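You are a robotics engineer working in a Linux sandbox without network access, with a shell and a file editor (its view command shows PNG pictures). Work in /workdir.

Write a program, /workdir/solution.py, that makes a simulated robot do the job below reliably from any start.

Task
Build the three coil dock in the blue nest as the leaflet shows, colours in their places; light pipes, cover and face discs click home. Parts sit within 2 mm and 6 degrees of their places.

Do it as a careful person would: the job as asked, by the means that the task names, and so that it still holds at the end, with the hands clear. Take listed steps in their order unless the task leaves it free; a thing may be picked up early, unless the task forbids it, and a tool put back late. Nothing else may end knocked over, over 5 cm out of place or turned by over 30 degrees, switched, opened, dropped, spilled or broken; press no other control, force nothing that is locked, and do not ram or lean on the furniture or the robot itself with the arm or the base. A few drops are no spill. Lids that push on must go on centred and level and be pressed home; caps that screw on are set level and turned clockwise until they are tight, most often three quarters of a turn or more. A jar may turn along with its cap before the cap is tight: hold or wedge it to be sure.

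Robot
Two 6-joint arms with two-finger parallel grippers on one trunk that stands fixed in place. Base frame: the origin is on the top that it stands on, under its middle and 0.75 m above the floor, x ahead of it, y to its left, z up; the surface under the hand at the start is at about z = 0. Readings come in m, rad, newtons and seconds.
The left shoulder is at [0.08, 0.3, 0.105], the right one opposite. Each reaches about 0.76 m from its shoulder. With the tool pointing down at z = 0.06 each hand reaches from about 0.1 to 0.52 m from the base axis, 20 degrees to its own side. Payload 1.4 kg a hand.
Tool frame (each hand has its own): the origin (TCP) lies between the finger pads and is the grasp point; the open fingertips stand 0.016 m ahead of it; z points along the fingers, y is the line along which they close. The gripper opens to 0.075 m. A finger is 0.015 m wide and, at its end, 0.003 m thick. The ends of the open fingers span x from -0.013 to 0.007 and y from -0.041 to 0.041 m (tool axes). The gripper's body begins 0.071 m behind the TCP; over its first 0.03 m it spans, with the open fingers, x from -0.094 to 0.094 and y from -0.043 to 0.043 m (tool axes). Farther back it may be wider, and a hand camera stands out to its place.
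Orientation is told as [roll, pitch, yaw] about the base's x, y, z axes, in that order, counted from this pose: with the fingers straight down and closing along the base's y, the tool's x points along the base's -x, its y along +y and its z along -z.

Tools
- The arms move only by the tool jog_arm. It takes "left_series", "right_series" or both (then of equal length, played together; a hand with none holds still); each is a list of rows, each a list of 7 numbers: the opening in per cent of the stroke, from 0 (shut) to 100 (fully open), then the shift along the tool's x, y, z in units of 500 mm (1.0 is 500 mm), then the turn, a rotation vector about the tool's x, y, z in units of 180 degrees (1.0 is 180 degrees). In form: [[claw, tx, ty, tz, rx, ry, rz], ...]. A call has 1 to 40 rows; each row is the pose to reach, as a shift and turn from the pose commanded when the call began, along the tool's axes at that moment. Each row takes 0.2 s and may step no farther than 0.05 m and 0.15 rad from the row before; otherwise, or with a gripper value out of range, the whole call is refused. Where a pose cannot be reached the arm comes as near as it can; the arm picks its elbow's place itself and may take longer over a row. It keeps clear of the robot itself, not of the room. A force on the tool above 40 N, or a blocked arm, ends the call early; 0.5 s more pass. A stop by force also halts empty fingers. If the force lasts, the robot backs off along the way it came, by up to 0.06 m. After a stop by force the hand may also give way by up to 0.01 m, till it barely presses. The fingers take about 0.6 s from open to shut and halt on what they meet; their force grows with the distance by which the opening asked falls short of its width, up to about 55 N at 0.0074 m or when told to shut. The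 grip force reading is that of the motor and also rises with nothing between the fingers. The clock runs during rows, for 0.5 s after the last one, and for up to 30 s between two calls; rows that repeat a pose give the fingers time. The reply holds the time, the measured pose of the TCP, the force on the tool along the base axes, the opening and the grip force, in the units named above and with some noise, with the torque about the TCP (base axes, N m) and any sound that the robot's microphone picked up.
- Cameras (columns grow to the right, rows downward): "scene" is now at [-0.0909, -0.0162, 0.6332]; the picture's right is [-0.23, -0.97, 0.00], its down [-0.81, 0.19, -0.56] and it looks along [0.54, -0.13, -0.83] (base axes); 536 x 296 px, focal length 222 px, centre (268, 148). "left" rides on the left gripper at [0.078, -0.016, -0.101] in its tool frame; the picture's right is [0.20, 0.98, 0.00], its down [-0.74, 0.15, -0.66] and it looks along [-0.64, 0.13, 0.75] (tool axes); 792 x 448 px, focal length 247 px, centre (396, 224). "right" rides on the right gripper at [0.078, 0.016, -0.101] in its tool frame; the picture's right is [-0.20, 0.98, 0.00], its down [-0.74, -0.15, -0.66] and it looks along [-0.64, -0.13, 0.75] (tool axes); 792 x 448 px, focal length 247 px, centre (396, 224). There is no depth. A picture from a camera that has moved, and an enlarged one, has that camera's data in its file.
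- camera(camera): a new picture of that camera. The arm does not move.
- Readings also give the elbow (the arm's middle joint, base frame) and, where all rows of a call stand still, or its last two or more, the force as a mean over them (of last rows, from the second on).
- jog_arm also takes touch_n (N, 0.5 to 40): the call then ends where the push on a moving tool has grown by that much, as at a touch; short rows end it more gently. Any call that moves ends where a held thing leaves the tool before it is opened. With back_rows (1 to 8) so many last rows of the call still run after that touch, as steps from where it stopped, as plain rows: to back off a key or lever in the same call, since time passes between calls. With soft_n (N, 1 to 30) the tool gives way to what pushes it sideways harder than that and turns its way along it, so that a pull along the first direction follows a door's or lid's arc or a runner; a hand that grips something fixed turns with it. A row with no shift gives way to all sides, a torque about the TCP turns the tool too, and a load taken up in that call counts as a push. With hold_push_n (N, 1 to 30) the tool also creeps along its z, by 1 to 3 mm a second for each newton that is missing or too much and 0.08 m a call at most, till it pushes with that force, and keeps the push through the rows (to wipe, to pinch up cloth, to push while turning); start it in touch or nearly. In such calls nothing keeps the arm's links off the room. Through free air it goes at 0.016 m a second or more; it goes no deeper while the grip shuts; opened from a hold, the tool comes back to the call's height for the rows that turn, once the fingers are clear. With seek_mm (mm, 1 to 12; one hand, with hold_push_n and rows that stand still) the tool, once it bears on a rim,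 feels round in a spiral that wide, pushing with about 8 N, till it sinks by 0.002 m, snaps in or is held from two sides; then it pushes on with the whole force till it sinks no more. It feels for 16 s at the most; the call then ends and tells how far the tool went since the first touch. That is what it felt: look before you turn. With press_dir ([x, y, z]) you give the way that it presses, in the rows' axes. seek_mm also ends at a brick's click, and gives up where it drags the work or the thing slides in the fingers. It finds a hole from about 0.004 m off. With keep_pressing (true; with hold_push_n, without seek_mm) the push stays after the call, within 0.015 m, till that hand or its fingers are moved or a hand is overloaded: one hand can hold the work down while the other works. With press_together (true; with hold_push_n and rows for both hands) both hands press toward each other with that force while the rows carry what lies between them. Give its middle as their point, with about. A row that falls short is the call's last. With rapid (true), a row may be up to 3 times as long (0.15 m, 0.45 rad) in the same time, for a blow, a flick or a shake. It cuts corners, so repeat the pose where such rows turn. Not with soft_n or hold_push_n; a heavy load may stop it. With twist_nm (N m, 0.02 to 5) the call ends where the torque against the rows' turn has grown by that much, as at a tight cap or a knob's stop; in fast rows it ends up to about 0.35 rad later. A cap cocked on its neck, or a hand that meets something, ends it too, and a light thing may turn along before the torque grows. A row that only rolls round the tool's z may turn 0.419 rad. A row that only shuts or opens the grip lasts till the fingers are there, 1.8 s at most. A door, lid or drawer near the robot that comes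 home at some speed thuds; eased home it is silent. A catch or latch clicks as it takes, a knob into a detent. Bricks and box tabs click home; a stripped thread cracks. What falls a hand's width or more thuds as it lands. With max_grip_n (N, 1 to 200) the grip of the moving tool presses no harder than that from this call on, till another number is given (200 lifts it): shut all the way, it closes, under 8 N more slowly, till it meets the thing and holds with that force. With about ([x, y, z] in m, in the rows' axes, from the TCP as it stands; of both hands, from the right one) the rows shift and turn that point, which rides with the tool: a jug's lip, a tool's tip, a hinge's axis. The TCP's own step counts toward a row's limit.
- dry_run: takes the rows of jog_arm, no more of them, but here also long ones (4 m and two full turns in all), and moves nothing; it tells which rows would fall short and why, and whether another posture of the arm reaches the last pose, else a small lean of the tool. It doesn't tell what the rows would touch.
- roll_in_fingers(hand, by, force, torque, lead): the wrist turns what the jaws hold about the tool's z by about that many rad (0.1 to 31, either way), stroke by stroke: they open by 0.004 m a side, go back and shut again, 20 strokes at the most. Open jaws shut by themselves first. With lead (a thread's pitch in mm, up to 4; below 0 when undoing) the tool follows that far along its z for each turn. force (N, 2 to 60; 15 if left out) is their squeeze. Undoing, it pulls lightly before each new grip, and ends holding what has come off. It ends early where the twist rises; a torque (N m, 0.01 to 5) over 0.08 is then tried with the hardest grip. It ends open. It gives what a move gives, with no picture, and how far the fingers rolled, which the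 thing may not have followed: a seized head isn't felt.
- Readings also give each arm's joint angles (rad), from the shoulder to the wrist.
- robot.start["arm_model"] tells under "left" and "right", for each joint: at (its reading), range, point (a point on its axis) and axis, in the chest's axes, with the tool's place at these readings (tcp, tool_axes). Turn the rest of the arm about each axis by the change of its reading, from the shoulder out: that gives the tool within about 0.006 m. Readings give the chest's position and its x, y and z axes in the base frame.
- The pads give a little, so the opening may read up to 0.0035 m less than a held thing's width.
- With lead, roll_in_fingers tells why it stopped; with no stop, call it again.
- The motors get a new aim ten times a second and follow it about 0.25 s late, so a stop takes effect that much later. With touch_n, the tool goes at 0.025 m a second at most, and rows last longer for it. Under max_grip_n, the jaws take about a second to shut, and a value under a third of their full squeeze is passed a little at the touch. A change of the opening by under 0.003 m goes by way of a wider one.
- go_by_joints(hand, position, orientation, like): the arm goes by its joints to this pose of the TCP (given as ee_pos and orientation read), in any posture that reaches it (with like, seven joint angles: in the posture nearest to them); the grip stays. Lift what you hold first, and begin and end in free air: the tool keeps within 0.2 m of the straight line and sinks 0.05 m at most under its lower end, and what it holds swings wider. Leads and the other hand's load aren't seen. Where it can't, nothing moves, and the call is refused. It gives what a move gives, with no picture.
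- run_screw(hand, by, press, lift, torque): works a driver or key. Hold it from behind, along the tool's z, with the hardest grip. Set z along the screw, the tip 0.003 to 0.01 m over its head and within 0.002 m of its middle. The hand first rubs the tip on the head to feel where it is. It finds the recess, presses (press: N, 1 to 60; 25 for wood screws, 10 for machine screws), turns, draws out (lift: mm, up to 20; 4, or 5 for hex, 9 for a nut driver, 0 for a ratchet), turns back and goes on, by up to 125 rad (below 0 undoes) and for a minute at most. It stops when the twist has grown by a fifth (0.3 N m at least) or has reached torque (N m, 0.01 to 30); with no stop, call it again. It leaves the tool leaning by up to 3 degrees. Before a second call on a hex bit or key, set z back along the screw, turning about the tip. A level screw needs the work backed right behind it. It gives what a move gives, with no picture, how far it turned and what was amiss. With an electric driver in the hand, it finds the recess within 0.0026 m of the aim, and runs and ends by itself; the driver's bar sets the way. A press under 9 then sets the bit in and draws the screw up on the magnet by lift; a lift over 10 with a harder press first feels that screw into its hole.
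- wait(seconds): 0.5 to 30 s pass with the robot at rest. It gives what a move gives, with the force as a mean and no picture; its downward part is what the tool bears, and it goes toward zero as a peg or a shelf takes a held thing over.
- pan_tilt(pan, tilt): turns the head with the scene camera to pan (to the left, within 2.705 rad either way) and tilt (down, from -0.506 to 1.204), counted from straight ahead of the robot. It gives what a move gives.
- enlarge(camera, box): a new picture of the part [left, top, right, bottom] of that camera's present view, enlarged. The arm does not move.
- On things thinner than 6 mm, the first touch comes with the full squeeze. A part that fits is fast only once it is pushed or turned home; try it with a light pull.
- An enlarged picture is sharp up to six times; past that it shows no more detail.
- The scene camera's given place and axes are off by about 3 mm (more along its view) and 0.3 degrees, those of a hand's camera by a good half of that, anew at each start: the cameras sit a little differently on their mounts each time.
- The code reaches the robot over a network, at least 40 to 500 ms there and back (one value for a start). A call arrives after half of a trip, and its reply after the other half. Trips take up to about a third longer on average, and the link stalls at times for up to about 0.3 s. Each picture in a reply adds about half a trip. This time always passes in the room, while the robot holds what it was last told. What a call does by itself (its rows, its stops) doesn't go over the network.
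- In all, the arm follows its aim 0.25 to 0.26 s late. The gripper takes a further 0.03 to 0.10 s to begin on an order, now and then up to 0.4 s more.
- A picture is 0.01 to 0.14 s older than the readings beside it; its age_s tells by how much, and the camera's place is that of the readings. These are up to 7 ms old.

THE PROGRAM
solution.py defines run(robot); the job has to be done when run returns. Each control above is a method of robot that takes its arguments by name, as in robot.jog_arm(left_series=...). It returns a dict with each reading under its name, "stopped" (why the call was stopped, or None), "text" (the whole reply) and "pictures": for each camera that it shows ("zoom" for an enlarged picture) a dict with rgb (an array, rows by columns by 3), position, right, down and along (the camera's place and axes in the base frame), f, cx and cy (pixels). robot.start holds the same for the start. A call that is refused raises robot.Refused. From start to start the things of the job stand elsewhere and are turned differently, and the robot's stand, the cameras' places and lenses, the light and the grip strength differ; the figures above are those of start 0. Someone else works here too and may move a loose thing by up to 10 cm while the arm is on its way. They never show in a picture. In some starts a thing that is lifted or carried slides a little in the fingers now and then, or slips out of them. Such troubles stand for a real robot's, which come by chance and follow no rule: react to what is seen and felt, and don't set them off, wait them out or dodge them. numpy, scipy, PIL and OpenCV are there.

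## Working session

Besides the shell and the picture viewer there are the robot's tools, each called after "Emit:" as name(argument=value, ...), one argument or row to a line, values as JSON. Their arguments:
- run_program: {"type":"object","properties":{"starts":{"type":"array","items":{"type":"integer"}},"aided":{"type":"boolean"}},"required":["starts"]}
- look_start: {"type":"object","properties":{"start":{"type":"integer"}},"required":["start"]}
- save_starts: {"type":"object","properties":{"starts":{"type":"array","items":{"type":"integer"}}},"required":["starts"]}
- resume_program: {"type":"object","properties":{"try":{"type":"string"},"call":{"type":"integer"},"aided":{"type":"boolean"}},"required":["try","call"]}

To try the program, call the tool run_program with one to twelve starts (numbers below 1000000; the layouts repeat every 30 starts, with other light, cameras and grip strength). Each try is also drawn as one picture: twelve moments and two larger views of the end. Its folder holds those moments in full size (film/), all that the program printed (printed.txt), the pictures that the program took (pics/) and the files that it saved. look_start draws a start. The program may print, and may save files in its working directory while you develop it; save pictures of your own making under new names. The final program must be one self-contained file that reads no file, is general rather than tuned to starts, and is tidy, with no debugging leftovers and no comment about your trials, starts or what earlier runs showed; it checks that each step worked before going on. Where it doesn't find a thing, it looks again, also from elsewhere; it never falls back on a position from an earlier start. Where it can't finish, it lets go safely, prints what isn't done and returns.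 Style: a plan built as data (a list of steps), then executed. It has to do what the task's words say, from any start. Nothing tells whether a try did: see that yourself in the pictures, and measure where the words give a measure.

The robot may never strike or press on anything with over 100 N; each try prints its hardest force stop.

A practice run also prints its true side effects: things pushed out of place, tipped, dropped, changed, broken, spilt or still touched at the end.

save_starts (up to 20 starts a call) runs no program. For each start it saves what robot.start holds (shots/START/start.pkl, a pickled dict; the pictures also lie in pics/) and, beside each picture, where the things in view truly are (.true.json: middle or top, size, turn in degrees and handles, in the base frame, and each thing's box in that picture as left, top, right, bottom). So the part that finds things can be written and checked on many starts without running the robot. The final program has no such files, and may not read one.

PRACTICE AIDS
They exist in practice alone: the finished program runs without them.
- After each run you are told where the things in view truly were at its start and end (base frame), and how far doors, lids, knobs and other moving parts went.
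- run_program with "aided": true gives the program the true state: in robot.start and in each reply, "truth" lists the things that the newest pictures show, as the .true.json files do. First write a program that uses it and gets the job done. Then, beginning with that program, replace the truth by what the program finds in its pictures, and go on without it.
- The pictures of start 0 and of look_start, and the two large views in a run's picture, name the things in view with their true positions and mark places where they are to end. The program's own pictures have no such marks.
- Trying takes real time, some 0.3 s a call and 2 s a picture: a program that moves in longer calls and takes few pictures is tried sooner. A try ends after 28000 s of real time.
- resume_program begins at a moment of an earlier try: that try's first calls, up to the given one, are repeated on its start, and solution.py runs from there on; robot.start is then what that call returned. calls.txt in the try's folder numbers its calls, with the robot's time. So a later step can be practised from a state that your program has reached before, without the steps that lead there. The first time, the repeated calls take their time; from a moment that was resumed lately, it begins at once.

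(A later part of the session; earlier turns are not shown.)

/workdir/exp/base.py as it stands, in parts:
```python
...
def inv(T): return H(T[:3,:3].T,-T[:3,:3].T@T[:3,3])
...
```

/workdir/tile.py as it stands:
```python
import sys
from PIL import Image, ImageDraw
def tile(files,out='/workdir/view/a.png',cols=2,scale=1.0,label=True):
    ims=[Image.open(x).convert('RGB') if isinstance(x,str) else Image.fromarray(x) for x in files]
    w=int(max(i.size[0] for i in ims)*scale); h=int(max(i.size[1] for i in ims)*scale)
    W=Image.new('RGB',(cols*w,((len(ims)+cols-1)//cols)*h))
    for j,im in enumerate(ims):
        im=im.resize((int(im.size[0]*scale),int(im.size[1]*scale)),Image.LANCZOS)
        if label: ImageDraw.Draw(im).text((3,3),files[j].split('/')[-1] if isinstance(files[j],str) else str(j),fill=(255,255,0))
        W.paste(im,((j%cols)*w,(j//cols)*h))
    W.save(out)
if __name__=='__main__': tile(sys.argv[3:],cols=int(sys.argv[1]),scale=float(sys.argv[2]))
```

View /workdir/view/a.png

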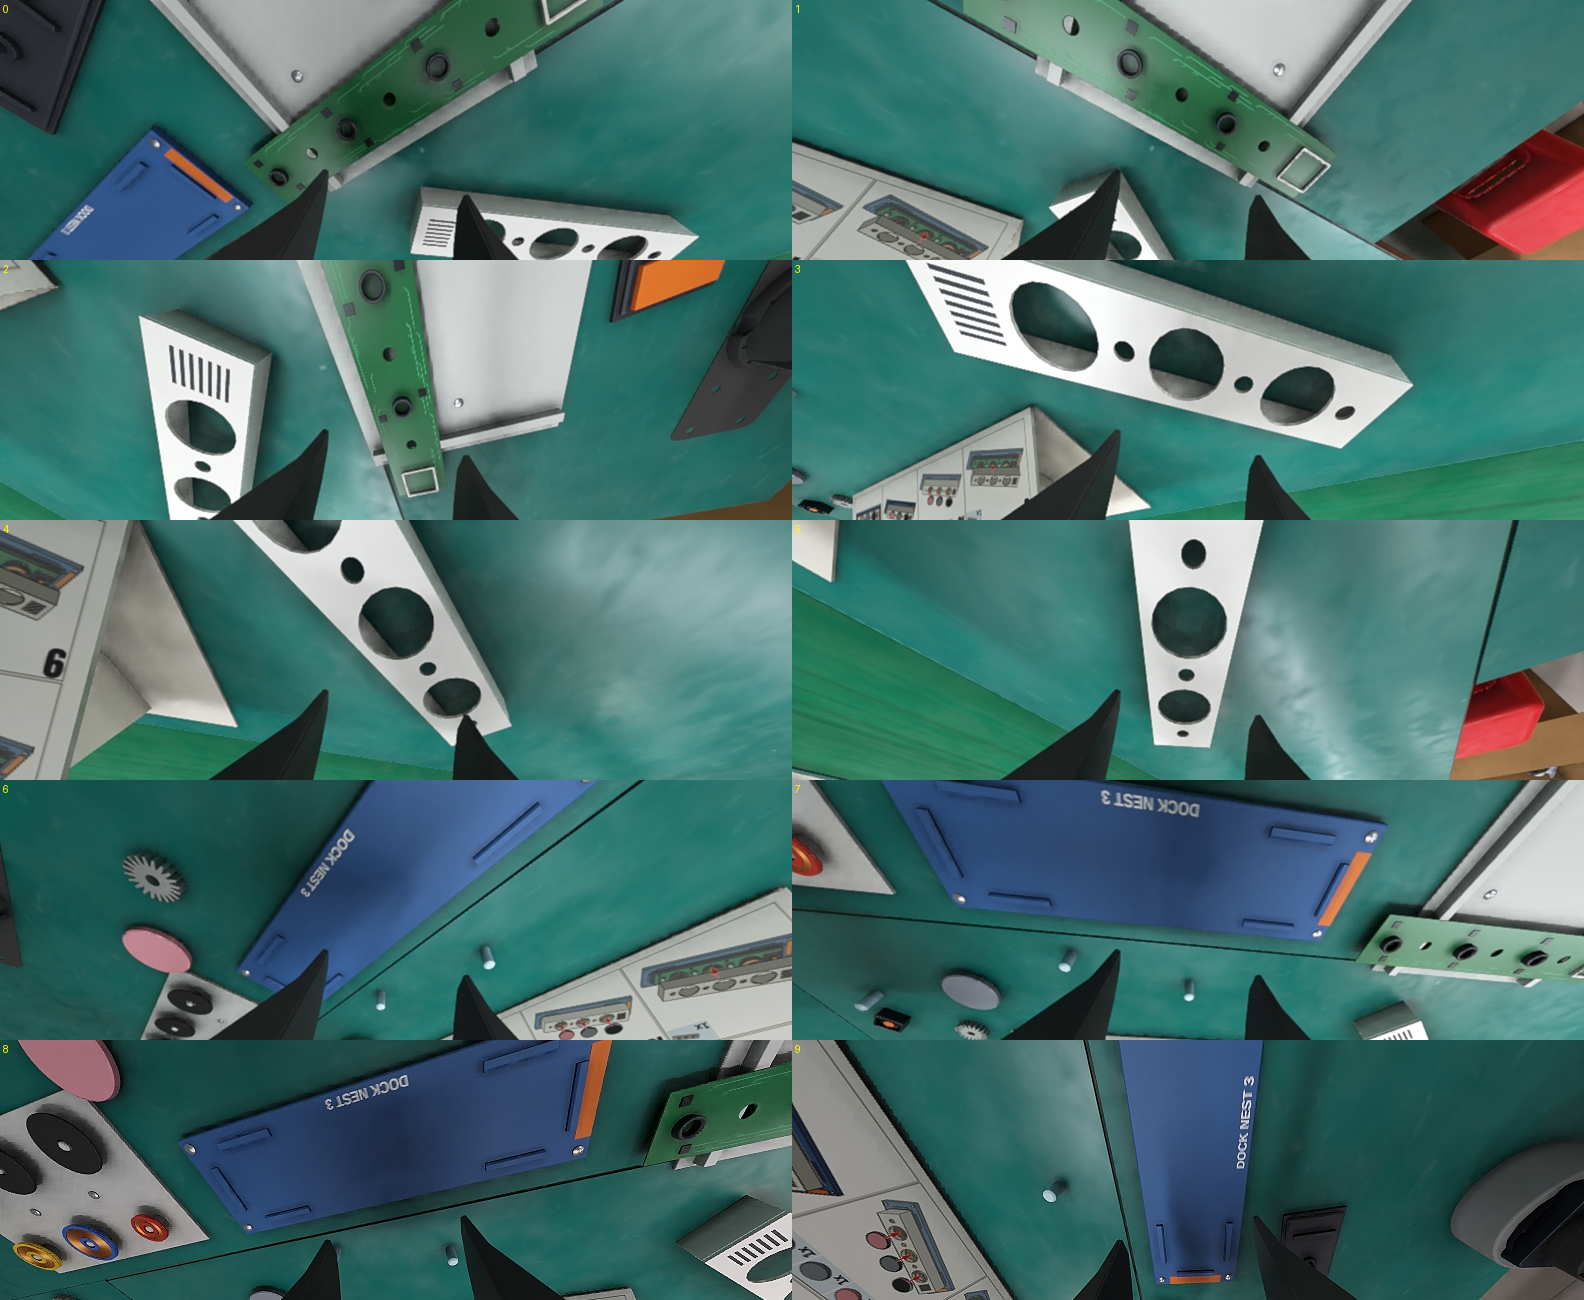

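```bash
mkdir -p /workdir/src; cd /workdir; cat > src/00_head.py <<'E'
"""Builds the three coil dock in the blue nest, in the order of its leaflet.

The head camera maps the bench. Every grasp and every placing is then aimed with the hand's own
camera, by fitting the known outline of the part, and of what it goes on, to enlarged pictures.
Lengths are in metres, except in the drawings of the parts, which are in millimetres.
"""
from collections import namedtuple

import cv2
import numpy as np
from scipy import ndimage
from scipy.spatial.transform import Rotation

MM = 1e-3
DEG = np.pi / 180
UP = np.array([0.0, 0.0, 1.0])


class Trouble(Exception):
    """A step did not work out as it should."""


# ---------------------------------------------------------------- poses

def turn(vector):
    return cv2.Rodrigues(np.asarray(vector, float))[0]


def turn_x(angle):
    return turn([angle, 0, 0])


def turn_y(angle):
    return turn([0, angle, 0])


def turn_z(angle):
    return turn([0, 0, angle])


def turn_vector(rotation):
    return Rotation.from_matrix(rotation).as_rotvec()


def pose(rotation=None, position=(0, 0, 0)):
    out = np.eye(4)
    out[:3, 3] = position
    if rotation is not None:
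        out[:3, :3] = rotation
    return out


def inverse(a):
    return pose(a[:3, :3].T, -a[:3, :3].T @ a[:3, 3])


def apply(a, points):
    return np.asarray(points) @ a[:3, :3].T + a[:3, 3]


def moved(a, step):
    """Pose a after a turn step[:3] and a shift step[3:], both in its own axes."""
    return a @ pose(turn(step[:3]), step[3:])


def step_between(a, b):
    d = inverse(a) @ b
    return np.r_[turn_vector(d[:3, :3]), d[:3, 3]]


def shifted(a, shift):
    return pose(a[:3, :3], a[:3, 3] + shift)


def level(x, y, z=0.0, yaw=0.0):
    return pose(turn_z(yaw), (x, y, z))


def yaw_of(a):
    return np.arctan2(a[1, 0], a[0, 0])


def angle_between(u, v):
    return np.arctan2(np.linalg.norm(np.cross(u, v)), np.dot(u, v))


def wrapped(angle, period=2 * np.pi):
    return (angle + period / 2) % period - period / 2


def skew(v):
    return np.array([[0, -v[2], v[1]], [v[2], 0, -v[0]], [-v[1], v[0], 0]])


def carry_steps(a):
    """Matrix that takes a small step of frame X to the same motion as a step of frame X @ a."""
    back = a[:3, :3].T
    return np.block([[back, np.zeros((3, 3))], [-back @ skew(a[:3, 3]), back]])

E
cat > src/10_shape.py <<'E'

# ---------------------------------------------------------------- outlines of things

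BRIGHT = np.array([0.58, 0.58, 0.58])
DARK = -BRIGHT
PALE = np.array([1.0, -0.25, 0.1])
ORANGE = np.array([0.95, 0.15, -0.3])
BLUE = np.array([0.0, -0.55, 0.85])
GREEN = np.array([-0.3, 0.85, -0.5])
ANY = np.zeros(3)


class Shape:
    """Edges of a thing, and the solids that can hide edges. Drawn in millimetres.

    An edge's tint is the colour by which its inner side differs from its outer side.
    """

    def __init__(self):
        self.edges, self.shafts, self.boxes, self.drums = [], [], [], []

    def _edge(self, points, tangents, inward, tint):
        parts = np.broadcast_arrays(points * MM, tangents, inward, tint)
        self.edges.append(np.hstack(parts))

    def line(self, a, b, inward, tint=ANY, pitch=3.0):
        a, b = np.array(a, float), np.array(b, float)
        length = np.linalg.norm(b - a)
        count = max(2, int(length / pitch))
        share = (np.arange(count)[:, None] + 0.5) / count
        self._edge(a + share * (b - a), (b - a) / length, np.array(inward, float), tint)

    def frame(self, x0, x1, y0, y1, z, tint=ANY, pitch=3.0, corner=0.5):
        self.line((x0 + corner, y0, z), (x1 - corner, y0, z), (0, 1, 0), tint, pitch)
        self.line((x0 + corner, y1, z), (x1 - corner, y1, z), (0, -1, 0), tint, pitch)
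        self.line((x0, y0 + corner, z), (x0, y1 - corner, z), (1, 0, 0), tint, pitch)
        self.line((x1, y0 + corner, z), (x1, y1 - corner, z), (-1, 0, 0), tint, pitch)

    def ring(self, x, y, z, radius, tint=ANY, count=24):
        angle = np.arange(count) * 2 * np.pi / count
        out = np.c_[np.cos(angle), np.sin(angle), np.zeros(count)]
        self._edge((x, y, z) + radius * out, np.cross(UP, out), -out, tint)

    def box(self, x0, x1, y0, y1, z0, z1):
        self.boxes.append(np.array([[x0, y0, z0], [x1, y1, z1]]) * MM)

    def drum(self, x, y, radius, z0, z1):
        self.drums.append(np.array([x, y, radius, z0, z1]) * MM)

    def shaft(self, x, y, radius, z0, z1, tint=ANY, count=8):
        """An upright cylinder whose flanks are seen as edges."""
        self.shafts.append((np.array([x, y, radius, z0, z1]) * MM, tint, count))
        self.drum(x, y, radius, z0, z1)

    def add(self, other, x=0.0, z=0.0, edges=True):
        """Takes in another shape, set down at x and z (millimetres)."""
        shift = np.array([x, 0, z]) * MM
        round_shift = shift[[0, 1, 1, 2, 2]]
        self.boxes += [box + shift for box in other.boxes]
        self.drums += [drum + round_shift for drum in other.drums]
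        if edges:
            self.edges += [edge + np.r_[shift, np.zeros(9)] for edge in other.edges]
            self.shafts += [(s + round_shift, tint, n) for s, tint, n in other.shafts]
        return self

    def samples(self, eye):
        """Rows of point, tangent, inward and tint, for the edges that show from the eye."""
        rows = list(self.edges)
        for (x, y, radius, z0, z1), tint, count in self.shafts:
            toward = eye[:2] - (x, y)
            if np.linalg.norm(toward) > 1.5 * radius:
                spread = np.arccos(radius / np.linalg.norm(toward))
                heights = z0 + (z1 - z0) * (np.arange(count)[:, None] + 0.5) / count
                for angle in np.arctan2(toward[1], toward[0]) + np.array([-spread, spread]):
                    out = np.array([np.cos(angle), np.sin(angle), 0])
                    points = (x, y, 0) + radius * out + heights * UP
                    rows.append(np.hstack(np.broadcast_arrays(points, UP, -out, tint)))
        rows = np.vstack(rows)
        return rows[~self.hides(rows[:, :3], eye)]

    def hides(self, points, eye, grow=-0.2 * MM):
        """Which points have one of the solids between them and the eye."""
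        ray = eye - points
        ray[np.abs(ray) < 1e-9] = 1e-9
        hidden = np.zeros(len(points), bool)
        for low, high in self.boxes:
            a, b = (low - grow - points) / ray, (high + grow - points) / ray
            enter, leave = np.minimum(a, b).max(1), np.maximum(a, b).min(1)
            hidden |= np.maximum(enter, 0) < np.minimum(leave, 1)
        flat = (ray[:, :2] ** 2).sum(1)
        for x, y, radius, z0, z1 in self.drums:
            offset = points[:, :2] - (x, y)
            middle = -(offset * ray[:, :2]).sum(1) / flat
            square = middle ** 2 - ((offset ** 2).sum(1) - (radius + grow) ** 2) / flat
            half = np.sqrt(np.maximum(square, 0))
            a, b = (z0 - grow - points[:, 2]) / ray[:, 2], (z1 + grow - points[:, 2]) / ray[:, 2]
            enter = np.maximum(np.maximum(middle - half, np.minimum(a, b)), 0)
            hidden |= enter < np.minimum(np.minimum(middle + half, np.maximum(a, b)), 1)
        return hidden

E
cat > src/20_fit.py <<'E'

# ---------------------------------------------------------------- fitting outlines to pictures

class Picture:
    def __init__(self, data):
        self.rgb = np.asarray(data["rgb"])
        self.image = self.rgb.astype(np.float32)
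        self.f, self.centre = data["f"], np.array([data["cx"], data["cy"]])
        self.size = np.array(self.rgb.shape[1::-1])
        axes = np.c_[data["right"], data["down"], data["along"]]
        self.pose = pose(Rotation.from_matrix(axes).as_matrix(), data["position"])

    def project(self, points):
        """Pixels of points given in the camera's frame."""
        return self.centre + self.f * points[..., :2] / np.maximum(points[..., 2:], 1e-3)

    def inside(self, pixels, margin=3):
        return ((pixels >= margin) & (pixels <= self.size - margin)).all(-1)

    def colours(self, pixels, blur=0.0):
        image = cv2.GaussianBlur(self.image, (0, 0), blur) if blur > 0.4 else self.image
        grid = (pixels - 0.5).astype(np.float32)
        return cv2.remap(image, grid[..., 0], grid[..., 1], cv2.INTER_LINEAR,
                         borderMode=cv2.BORDER_REPLICATE)


Fit = namedtuple("Fit", "pose information support count")


class Fitter:
    """Finds a shape's pose in the camera's frame from pictures taken from one place.

    Blinds are (shape, pose) pairs of other things that may stand in front of it.
    """

    def __init__(self, pictures, shape, blinds=()):
        self.pictures = sorted(pictures, key=lambda picture: -picture.f)
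        self.shape, self.blinds = shape, blinds

    def seen(self, where):
        """Per picture, the visible edge samples that no sharper picture shows."""
        rows = self.shape.samples(inverse(where)[:3, 3])
        points = apply(where, rows[:, :3])
        free = points[:, 2] > 0.03
        for shape, place in self.blinds:
            back = inverse(place)
            free &= ~shape.hides(apply(back, points), back[:3, 3], grow=0.7 * MM)
        for picture in self.pictures:
            mine = free & picture.inside(picture.project(points), 5)
            free &= ~mine
            if mine.any():
                yield picture, rows[mine]

    @staticmethod
    def outline(picture, rows, where):
        """Pixels, inward normals, and how far along these the pixels move per step of the pose."""
        points = apply(where, rows[:, :3])
        pixels = picture.project(points)
        along = picture.project(apply(where, rows[:, :3] + 1e-4 * rows[:, 3:6])) - pixels
        inward = picture.project(apply(where, rows[:, :3] + 1e-4 * rows[:, 6:9])) - pixels
        normals = along[:, ::-1] * (-1, 1) / (np.linalg.norm(along, axis=1, keepdims=True) + 1e-12)
        normals *= np.where((normals * inward).sum(1, keepdims=True) < 0, -1, 1)
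        depth = points[:, 2:]
        pull = np.c_[normals, -(normals * points[:, :2] / depth).sum(1)] * picture.f / depth
        pull = pull @ where[:3, :3]
        return pixels, normals, np.c_[np.cross(rows[:, :3], pull), pull]

    @staticmethod
    def strengths(picture, rows, pixels, normals, offsets, blur):
        """How much like the expected edge the picture is at the offsets along each normal."""
        tangents = normals[:, ::-1] * (-1, 1)
        lines = pixels[:, None] + offsets[None, :, None] * normals[:, None]
        spread = max(1.5, 1.5 * blur)
        grid = np.concatenate([lines + k * spread * tangents[:, None] for k in (-1, 0, 1)], 1)
        profile = picture.colours(grid, blur).reshape(len(rows), 3, len(offsets), 3).mean(1)
        rise = np.gradient(profile, offsets, axis=1) * max(1.0, 0.8 * blur)
        rise *= 100 / (60 + profile.mean(2, keepdims=True))
        tint = rows[:, None, 9:12]
        known = np.abs(tint).sum(2) > 0
        return np.where(known, np.maximum((rise * tint).sum(2), 0),
                        0.7 * np.linalg.norm(rise, axis=2)) * picture.inside(lines, 1)

    def search(self, where, steps, grain):
        """The best of many trial steps away from a pose, judged at a grain (metres)."""
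        score = np.zeros(len(steps))
        trials = np.array([moved(where, step) for step in steps])
        for picture, rows in self.seen(where):
            rows = rows[::1 + len(rows) // 250]
            _, normals, _ = self.outline(picture, rows, where)
            blur = max(0.8, 0.6 * grain * picture.f / np.linalg.norm(where[:3, 3]))
            smooth = cv2.GaussianBlur(picture.image, (0, 0), blur)
            gain = 100 * max(1.0, 0.8 * blur) / (60 + smooth.mean(2, keepdims=True))
            slope_v, slope_u = (slope * gain for slope in np.gradient(smooth, axis=(0, 1)))
            points = np.einsum("kij,nj->kni", trials[:, :3, :3], rows[:, :3]) + trials[:, None, :3, 3]
            pixels = picture.project(points)
            u, v = np.moveaxis(np.clip(pixels, 0, picture.size - 1).astype(int), -1, 0)
            rise = slope_u[v, u] * normals[:, :1] + slope_v[v, u] * normals[:, 1:]
            tint = rows[:, 9:12]
            strength = np.where(np.abs(tint).sum(1) > 0, np.maximum((rise * tint).sum(2), 0),
                                0.7 * np.linalg.norm(rise, axis=2))
            score += (strength / (strength + 5) * picture.inside(pixels, 0)).sum(1)
        return trials[score.argmax()]

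    def matches(self, where, reach):
        """Per picture: samples, their pull on the pose, offsets to the edges and trust in these."""
        for picture, rows in self.seen(where):
            pixels, normals, pull = self.outline(picture, rows, where)
            sigma = max(0.9, reach * picture.f / np.linalg.norm(where[:3, 3]))
            offsets = np.linspace(-1, 1, 25) * (2.5 * sigma + 2)
            strength = self.strengths(picture, rows, pixels, normals, offsets, 0.3 * sigma)
            before, here, after = strength[:, :-2], strength[:, 1:-1], strength[:, 2:]
            peak = (here > before) & (here >= after)
            bend = np.minimum(before - 2 * here + after, -1e-6)
            places = offsets[1:-1] + peak * 0.5 * (before - after) / bend * (offsets[1] - offsets[0])
            odds = peak * here ** 2 / (here ** 2 + 25) * np.sqrt(here / 10 + 0.2)
            odds = odds * np.exp(-0.5 * (places / sigma) ** 2)
            total = odds.sum(1)
            miss = (odds * places).sum(1) / (total + 1e-9)
            yield picture, rows, pull, miss, total / (total + 0.1), sigma

    def refine(self, guess, spread, reach=1.5 * MM, start=None):
        """Draws the outline onto the edges. Spread is the guess's covariance, in its own axes."""
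        prior = np.linalg.inv(spread)
        where = guess if start is None else start
        information, support, count = np.zeros((6, 6)), 0.0, 0
        for width in np.r_[np.geomspace(reach, 0.2 * MM, 7), 0.2 * MM, 0.2 * MM]:
            information, drive, found, count = np.zeros((6, 6)), np.zeros(6), 0.0, 0
            for picture, rows, pull, miss, trust, sigma in self.matches(where, width):
                weight = trust / (sigma + 0.5) ** 2
                information += (pull * weight[:, None]).T @ pull
                drive += pull.T @ (weight * miss)
                found, count = found + trust.sum(), count + len(rows)
            share = min(1.0, 120 / max(count, 1))
            information, support = information * share, found / max(count, 1)
            drive = drive * share - prior @ step_between(guess, where)
            where = moved(where, np.linalg.solve(information + prior, drive))
        return Fit(where, information, support, count)


def spread_of(tilt, yaw, across, height):
    return np.diag(np.square([tilt, tilt, yaw, across, across, height]))


def grid_steps(across, grain, yaws=(0.0,), heights=(0.0,)):
    shifts = np.arange(-round(across / grain), round(across / grain) + 1) * grain
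    return [np.array([0, 0, yaw, x, y, z]) for yaw in yaws for z in heights
            for x in shifts for y in shifts if np.hypot(x, y) <= across + grain / 2]

E
cat > dev.py <<'E'
import glob,pickle,sys,time
for _f in sorted(glob.glob('/workdir/src/*.py')): exec(compile(open(_f).read(),_f,'exec'))
sys.path.insert(0,'/workdir')
from tile import tile
np.set_printoptions(precision=3,suppress=True,linewidth=200)
def overlay(fitter,where,gamma=0.7,only=None):
    out=[]
    seen={id(p):r for p,r in fitter.seen(where)}
    for p in fitter.pictures:
        if only is not None and not only(p): continue
        im=(255*(p.rgb/255.)**gamma).astype('uint8').copy()
        if id(p) in seen:
            for u,v in p.project(apply(where,seen[id(p)][:,:3])):
                cv2.circle(im,(int((u-.5)*16),int((v-.5)*16)),14,(255,0,0),-1,cv2.LINE_AA,4)
        out.append(im)
    return out
def rectify(pics,where,x0,x1,y0,y1,z,ppm=5,gamma=0.7):
    X,Y=np.meshgrid(np.arange(x0,x1,1/ppm),np.arange(y1,y0,-1/ppm)); P=apply(where,np.stack([X,Y,X*0+z],-1)*MM)
    out=np.zeros(X.shape+(3,))
    for p in sorted(pics,key=lambda p:p.f):
        px=p.project(P); m=p.inside(px,1); out[m]=p.colours(px)[m]
    out=(255*(out/255)**gamma).astype('uint8')
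    for x in range(int(np.ceil(x0/10))*10,int(x1),10):
        u=int((x-x0)*ppm); cv2.line(out,(u,0),(u,6),(255,255,0)); 
        if x%20==0: cv2.putText(out,str(x),(u-10,18),0,0.35,(255,255,0))
    for y in range(int(np.ceil(y0/10))*10,int(y1),10):
        v=int((y1-y)*ppm); cv2.line(out,(0,v),(6,v),(255,255,0)); cv2.putText(out,str(y),(8,v+4),0,0.35,(255,255,0))
    return out
def shape_fit(make,params,views,free,reach=(1.0,0.6,0.4,0.3,0.2,0.2,0.2),sig=2.0):
    """views: list of [pictures, where, blinds]; joint fit of poses and shape params"""
    params=dict(params); p0=dict(params); n=len(free)
    for w in reach:
        A=np.eye(n)/sig**2; b=np.array([(p0[k]-params[k])/sig**2 for k in free]); keep=[]
        for v in views:
            pics,where,bl=v; sh=make(**params); F=Fitter(pics,sh,bl); eye=inverse(where)[:3,3]
            def allrows(s):
                s.hides=lambda pts,e,grow=0:np.zeros(len(pts),bool); return s.samples(eye)
            base=allrows(make(**params)); D=[]
            for k in free:
                r=allrows(make(**{**params,k:params[k]+1e-6})); 
                if len(r)!=len(base): r=allrows(make(**{**params,k:params[k]-1e-6})); D.append((base[:,:3]-r[:,:3])/1e-6)
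                else: D.append((r[:,:3]-base[:,:3])/1e-6)
            D=np.array(D); index={tuple(r):i for i,r in enumerate(base)}
            Hh=np.zeros((6+n,6+n)); g=np.zeros(6+n)
            for pic,rows,pull,miss,trust,sigma in F.matches(where,w*MM):
                i=[index[tuple(r)] for r in rows]
                J=np.c_[pull,np.einsum('knj,nj->nk',D[:,i],pull[:,3:])]; wt=trust/(sigma+.5)**2
                Hh+=(J*wt[:,None]).T@J; g+=J.T@(wt*miss)
            Hp=Hh[:6,:6]+np.linalg.inv(spread_of(.03,.03,.005,.005)); K=np.linalg.solve(Hp,np.c_[Hh[:6,6:],g[:6]])
            A+=Hh[6:,6:]-Hh[6:,:6]@K[:,:n]; b+=g[6:]-Hh[6:,:6]@K[:,n]; keep.append(K)
        d=np.linalg.solve(A,b)
        for k,x in zip(free,d): params[k]+=x
        for v,K in zip(views,keep): v[1]=moved(v[1],K[:,n]-K[:,:n]@d)
    sd=np.sqrt(np.diag(np.linalg.inv(A)))
    print(' '.join('%s=%.2f(%.2f)'%(k,params[k],s) for k,s in zip(free,sd)))
    return params
def pics_of(s): return [Picture(s['full'])]+[Picture(z) for z in s['zoom']]
E
cat > exp/m2.py <<'E'
exec(open('/workdir/dev.py').read())
S=pickle.load(open('/workdir/runs/008_start20/shots.pkl','rb'))
def acquire(F,g,across=0.02,yaw=4,tilt=3):
    w=F.search(g,grid_steps(across,0.002,np.radians(np.arange(-yaw,yaw+1,1.5)),(-.008,0,.008)),0.002)
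    f=F.refine(g,spread_of(tilt*DEG,5*DEG,.02,.01),3*MM,w)
    return F.refine(g,spread_of(tilt*DEG,5*DEG,.02,.01),1*MM,f.pose)
E
python3 - <<'E'
exec(open('/workdir/exp/m2.py').read())
out=[]
b=Shape(); b.frame(-130,130,-24.5,24.5,1.6)
c=Shape(); c.frame(-135,135,-29,29,33,BRIGHT)
for i,sh,W,z in ((3,b,level(.335,.255,.014,-90*DEG),1.6),(4,b,level(.335,.255,.014,-90*DEG),1.6),(6,c,level(.526,.318,0,50*DEG),33)):
    P=pics_of(S[i]); g=inverse(P[0].pose)@W; F=Fitter(P,sh); t=time.time(); f=acquire(F,g); d=step_between(g,f.pose)
    print(i,f.support,f.count,d[:3]/DEG,d[3:]/MM,time.time()-t)
    out.append(rectify(P,f.pose,-150,150,-33,33,z))
s=S[11]; P=pics_of(s)
out.append(rectify(P,inverse(P[0].pose)@level(.3,-.05,0,-90*DEG),-165,165,-55,55,8,4.5))
tile(out,cols=1)
E
```

```text
3 0.7745563004656159 158 [2.294 3.921 2.237] [ 4.255 -4.021  7.737] 0.43682265281677246
4 0.9368240098431989 163 [ 0.729 -0.633  0.699] [ 2.501  0.612 -0.122] 0.38247203826904297
6 0.9546422229748265 191 [-2.15  -0.712 -0.16 ] [ 1.374 -2.844  3.147] 0.4285471439361572
```

View /workdir/view/a.png

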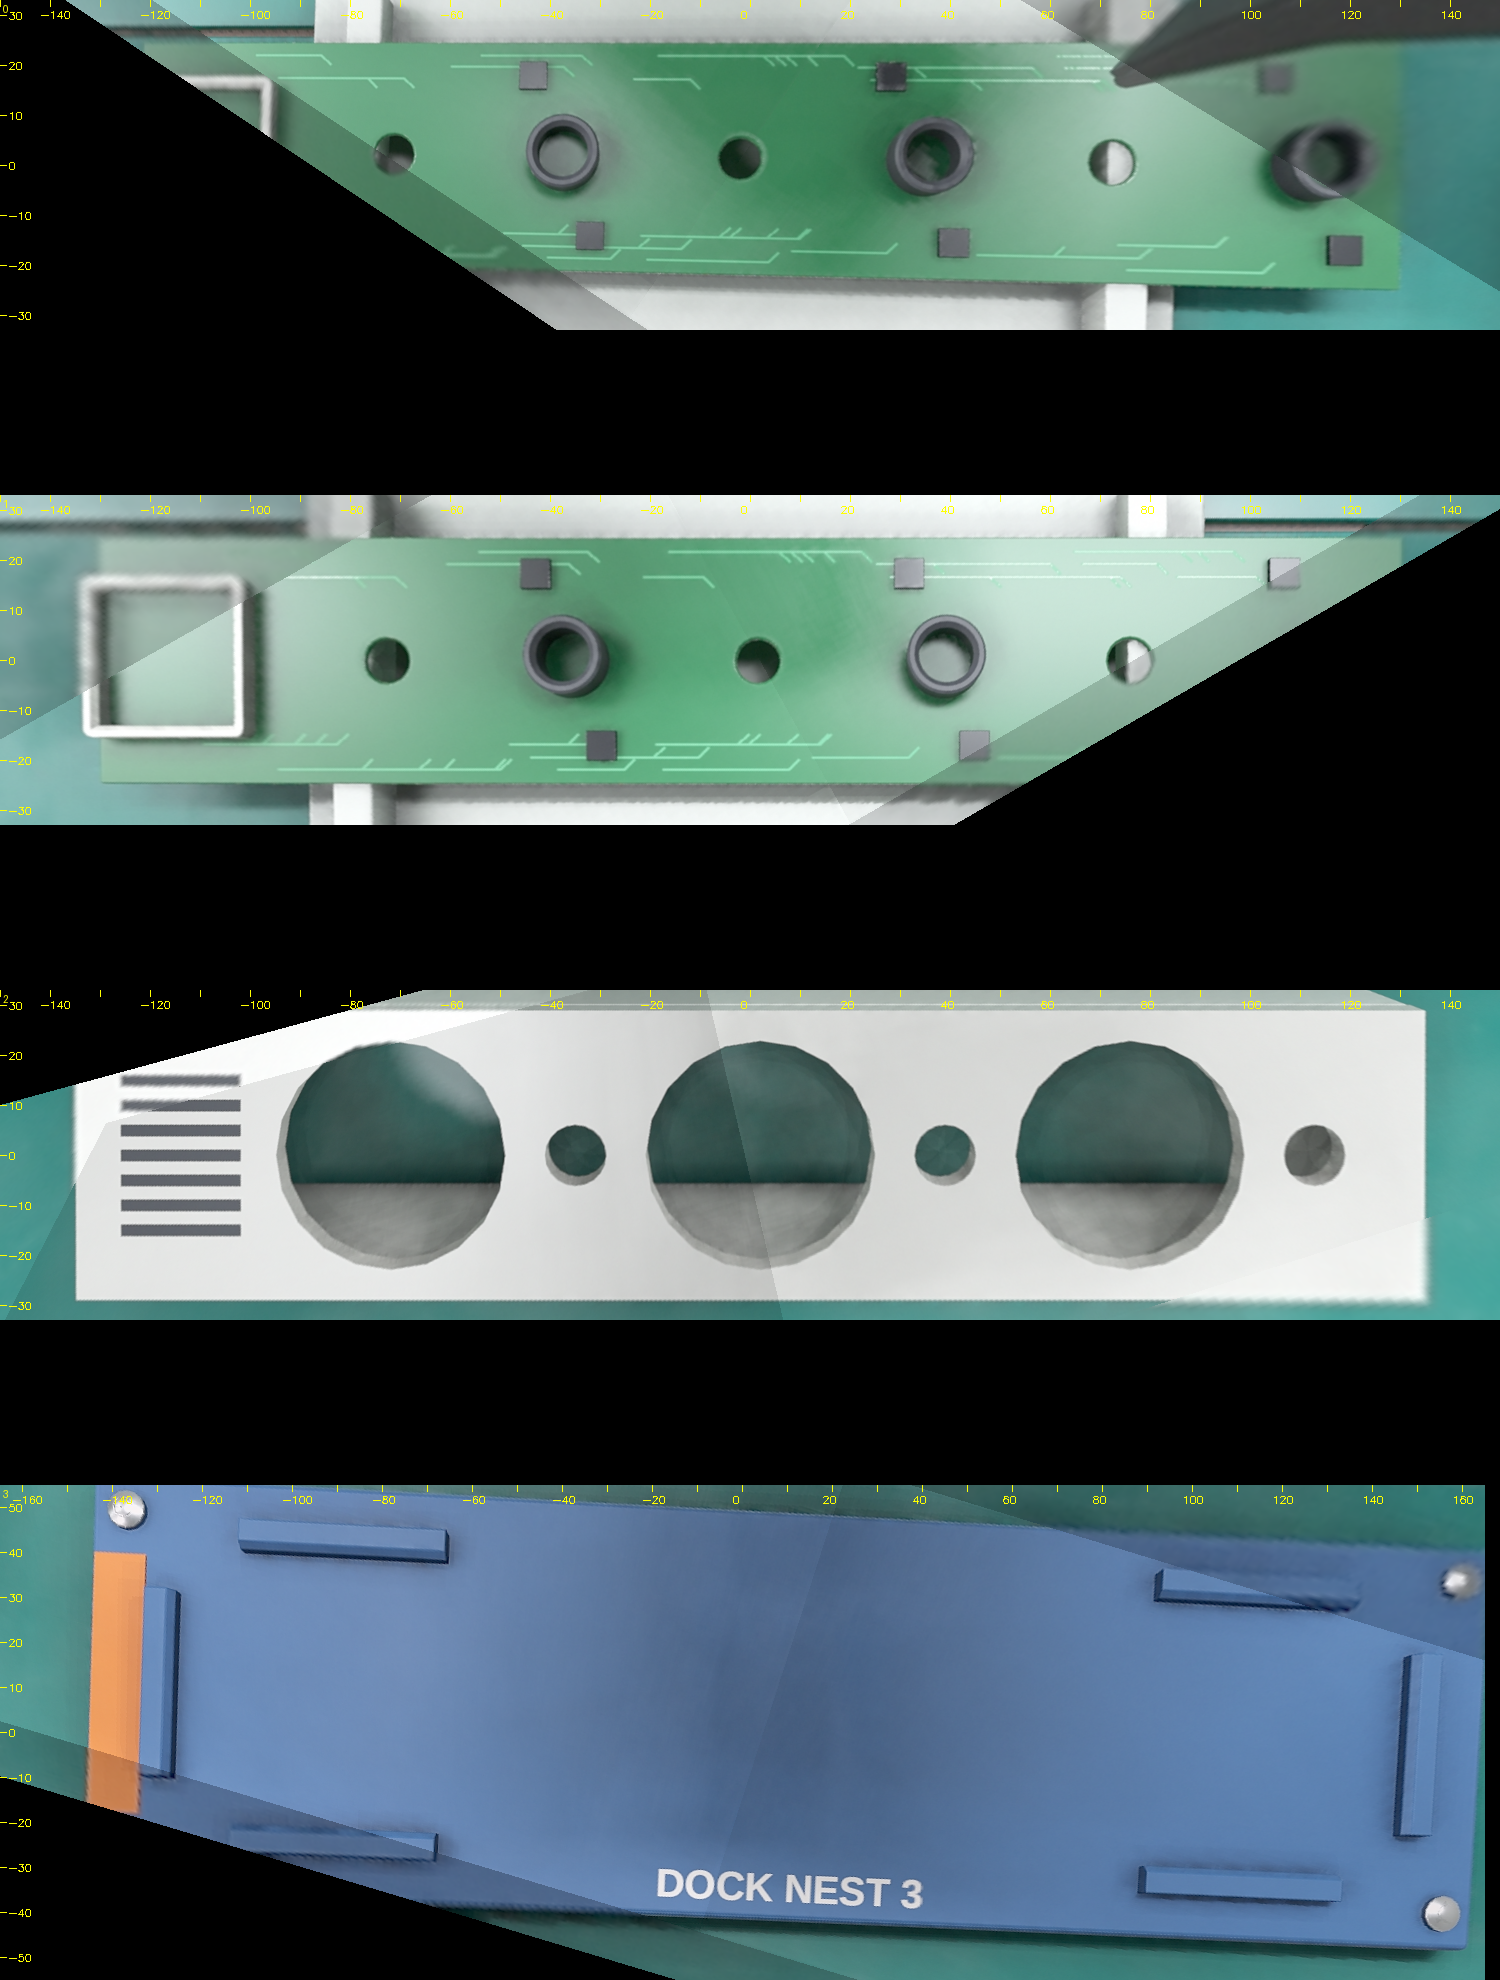

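```bash
cd /workdir; python3 - <<'E'
import re
s=open('src/10_shape.py').read()
s=s.replace("self.edges, self.shafts, self.boxes, self.drums = [], [], [], []","self.edges, self.shafts, self.hulls, self.drums = [], [], [], []")
s=s.replace('''    def box(self, x0, x1, y0, y1, z0, z1):
        self.boxes.append(np.array([[x0, y0, z0], [x1, y1, z1]]) * MM)
''','''    def box(self, x0, x1, y0, y1, z0, z1):
        normals = np.vstack([-np.eye(3), np.eye(3)])
        self.hulls.append(np.c_[normals, np.array([x0, y0, z0, -x1, -y1, -z1]) * MM])

    def hull(self, corners):
        self.hulls.append(ConvexHull(np.array(corners) * MM).equations)
''')
s=s.replace("        self.boxes += [box + shift for box in other.boxes]\n","        self.hulls += [np.c_[h[:, :3], h[:, 3] - h[:, :3] @ shift] for h in other.hulls]\n")
s=s.replace('''        for low, high in self.boxes:
            a, b = (low - grow - points) / ray, (high + grow - points) / ray
            enter, leave = np.minimum(a, b).max(1), np.maximum(a, b).min(1)
            hidden |= np.maximum(enter, 0) < np.minimum(leave, 1)
''','''        for planes in self.hulls:
            rate = ray @ planes[:, :3].T
            crossing = (grow - planes[:, 3] - points @ planes[:, :3].T) / rate
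            enter = np.where(rate < 0, crossing, 0).max(1, initial=0)
            hidden |= enter < np.where(rate > 0, crossing, 1).min(1, initial=1)
''')
open('src/10_shape.py','w').write(s)
s=open('src/00_head.py').read()
s=s.replace("from scipy.spatial.transform","from scipy.spatial import ConvexHull\nfrom scipy.spatial.transform")
open('src/00_head.py','w').write(s)
E
cat > exp/shapes.py <<'E'
POSTS=(-72,2,76); SOCKETS=(-35,39,113)
def nest(L=155,W=45,h=8,ox0=-154.5,ox1=-143.5,oy=28,sx=148,sy=38,sr=4,r0=77,r1=122,ri=29.5,rm=32,ro=36,rh=14,ei=135.5,em=138,eo=142,ey=20):
    s=Shape(); s.frame(-L,L,-W,W,h,BLUE,pitch=5); s.box(-L,L,-W,W,0,h)
    s.frame(ox0,ox1,-oy,oy,h,ORANGE)
    for a in(-1,1):
        s.frame(*sorted((a*em,a*eo)),-ey,ey,rh); s.box(*sorted((a*em,a*eo)),-ey,ey,h,rh)
        for b in(-1,1):
            s.ring(a*sx,b*sy,h+0.3,sr,PALE,16)
            s.frame(*sorted((a*r0,a*r1)),*sorted((b*rm,b*ro)),rh); s.box(*sorted((a*r0,a*r1)),*sorted((b*rm,b*ro)),h,rh)
    return s
def floor(h=3,px=130.2,py=24.5,ph=6.5,rw=1.75,ry=20,rh=11,o0=-128.5,o1=-106,oy=21.7,oh=11.5,cr=8,ch=10,pr=4,pt=2,pz=29,top=32,r1=-100,r4=113.5):
    s=Shape(); s.frame(-135,135,-29,29,h,pitch=5); s.box(-135,135,-29,29,0,h)
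    s.frame(-px,px,-py,py,ph,pitch=5); s.box(-px,px,-py,py,h,ph)
    s.frame(o0,o1,-oy,oy,oh,ORANGE); s.box(o0,o1,-oy,oy,h,oh)
    for x in (r1,-35,39,r4): s.frame(x-rw,x+rw,-ry,ry,rh); s.box(x-rw,x+rw,-ry,ry,h,rh)
    for x in POSTS: s.ring(x,0,ch,cr); s.drum(x,0,cr,h,ch); s.shaft(x,0,pr,ch,pz); s.ring(x,0,top,pt,count=12); s.ring(x,0,pz,pr,count=16)
    return s
def board(L=130,W=24.5,hr=4.5,so=7.3,si=5.5,sh=8,fx=-114,fo=15,fi=13.5,fh=7,cx=7,cy=17.5,cw=3,ch=2.6,s0=0):
    t=1.6; s=Shape(); s.frame(-L,L,-W,W,t,pitch=5); s.box(-L,L,-W,W,0,t)
    for x in POSTS: s.ring(x,0,t,hr,count=20)
    for x in SOCKETS:
        x=x+s0
        s.ring(x,0,sh,so); s.ring(x,0,sh,si); s.drum(x,0,so,t,sh)
        for a in(-1,1): s.frame(x+a*cx-cw,x+a*cx+cw,-a*cy-cw,-a*cy+cw,ch,pitch=1.5)
    s.frame(fx-fo,fx+fo,-fo,fo,fh,PALE,corner=2); s.frame(fx-fi,fx+fi,-fi,fi,fh,-PALE,corner=2); s.box(fx-fo,fx+fo,-fo,fo,t,fh)
    return s
def cover(L=135,W=29,R=22.8,r=6,g0=-126,g1=-102,gw=1.2,gp=5,b=0):
    s=Shape(); h=33; s.frame(-L,L,-W,W,h,BRIGHT,pitch=5); s.box(-L,L,-W,W,0,h); s.frame(-L,L,-W,W,b,pitch=5)
    for x in POSTS: s.ring(x,0,h,R,DARK,40)
    for x in SOCKETS: s.ring(x,0,h,r,DARK,16)
    for k in range(-3,4): s.frame(g0,g1,k*gp-gw,k*gp+gw,h,DARK,pitch=6)
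    return s
E
cat > exp/m3.py <<'E'
exec(open('/workdir/exp/m2.py').read()); exec(open('/workdir/exp/shapes.py').read())
import inspect
def fingers():
    s=Shape()
    for a in(-1,1): s.hull([(x,a*y,16) for x in(-13,8) for y in(36,42)]+[(x,a*y,-71) for x in(-25,25) for y in(36,70)])
    return s
def tool_in_cam(s): 
    r=s['r']; h=s['hand']; return inverse(Picture(s['full']).pose)@pose(Rotation.from_euler('xyz',r[h+'_orientation']).as_matrix()@np.diag([-1,1,-1]),r[h+'_ee_pos'])
def job(make,idx,W,fixed=(),**acq):
    params={k:v.default for k,v in inspect.signature(make).parameters.items()}; V=[]
    for i in idx:
        P=pics_of(S[i]); g=inverse(P[0].pose)@W; bl=[(fingers(),tool_in_cam(S[i]))]; F=Fitter(P,make(),bl); f=acquire(F,g,**acq); V.append([P,f.pose,bl])
    params=shape_fit(make,params,V,[k for k in params if k not in fixed])
    for i,v in zip(idx,V):
        f=Fitter(v[0],make(**params),v[2]).refine(v[1],spread_of(.02,.02,.005,.005),.3*MM); d=step_between(inverse(v[0][0].pose)@W,f.pose); print(i,round(f.support,2),f.count,d[:3]/DEG,d[3:]/MM)
    return params,V
E
python3 - <<'E'
exec(open('/workdir/exp/m3.py').read())
o=[]
for make,idx,W,fx,k in ((nest,range(9,14),level(.3,-.05,0,-90*DEG),('L','h'),2),(floor,range(3),level(.17,.138,0,-83*DEG),('top',),1),(board,range(3,6),level(.335,.255,.014,-90*DEG),(),1),(cover,range(6,9),level(.526,.318,0,50*DEG),(),0)):
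    p,V=job(make,idx,W,fx); v=V[k]
    if make is not cover: o+=overlay(Fitter(v[0],make(**p),v[2]),v[1])[:2]
tile(o)
E
```

```text
W=45.21(0.05) ox0=-154.91(0.15) ox1=-143.91(0.14) oy=28.40(0.16) sx=148.31(0.13) sy=37.25(0.10) sr=3.71(0.06) r0=77.83(0.13) r1=121.77(0.19) ri=29.50(2.00) rm=31.02(0.06) ro=35.46(0.07) rh=12.73(0.15) ei=135.50(2.00) em=141.13(0.16) eo=141.20(0.16) ey=20.09(0.13)
9 0.86 189 [-0.64  -2.928  0.345] [28.483 -5.792  5.534]
10 0.46 408 [ 2.618 -2.051  0.851] [16.728 -2.538  0.183]
11 0.89 404 [ 0.961  1.325 -2.479] [11.729  3.366 -0.003]
12 0.9 224 [ 1.172  1.655 -2.264] [ 7.774 -0.708 -0.93 ]
13 0.89 265 [ 1.303  2.234 -2.346] [ 5.32  -4.602 -1.081]
h=3.54(0.18) px=130.12(0.17) py=24.46(0.03) ph=8.06(0.21) rw=1.80(0.02) ry=19.64(0.06) rh=12.18(0.20) o0=-129.27(0.27) o1=-106.21(0.22) oy=22.08(0.08) oh=11.85(0.38) cr=7.75(0.03) ch=11.95(0.20) pr=3.89(0.02) pt=2.23(0.04) pz=30.72(0.18) r1=-100.06(0.11) r4=112.89(0.12)
0 0.89 276 [-0.723 -2.054  0.059] [ 6.828 -7.885  0.794]
1 0.91 585 [-0.162 -2.161  0.292] [ 8.027 -5.749  1.31 ]
2 0.9 377 [ 0.229 -2.011  0.334] [ 9.169 -2.742  3.115]
L=129.75(0.27) W=24.41(0.03) hr=4.45(0.03) so=7.20(0.03) si=5.50(0.03) sh=6.85(0.15) fx=-113.65(0.37) fo=15.78(0.09) fi=13.46(0.10) fh=5.82(0.51) cx=6.47(0.04) cy=17.03(0.04) cw=3.00(0.03) ch=2.89(0.16) s0=-0.27(0.05)
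3 0.89 344 [ 0.223 -1.057  0.611] [ 1.603 -0.951 -0.602]
4 0.91 371 [ 1.759 -0.813  0.654] [1.901 0.476 0.187]
5 0.9 315 [ 2.013 -0.429  0.677] [1.644 2.907 0.873]
L=135.12(0.12) W=29.09(0.04) R=22.71(0.02) r=6.00(0.03) g0=-125.94(0.13) g1=-102.08(0.10) gw=1.11(0.05) gp=5.00(0.03) b=0.15(0.35)
6 0.95 385 [-1.982 -0.696 -0.172] [ 1.369 -2.839  3.019]
7 0.95 230 [-1.92  -0.827  0.176] [ 2.54  -1.433  3.234]
8 0.95 210 [-1.998 -0.916  0.244] [ 2.62  -2.646  2.816]
```

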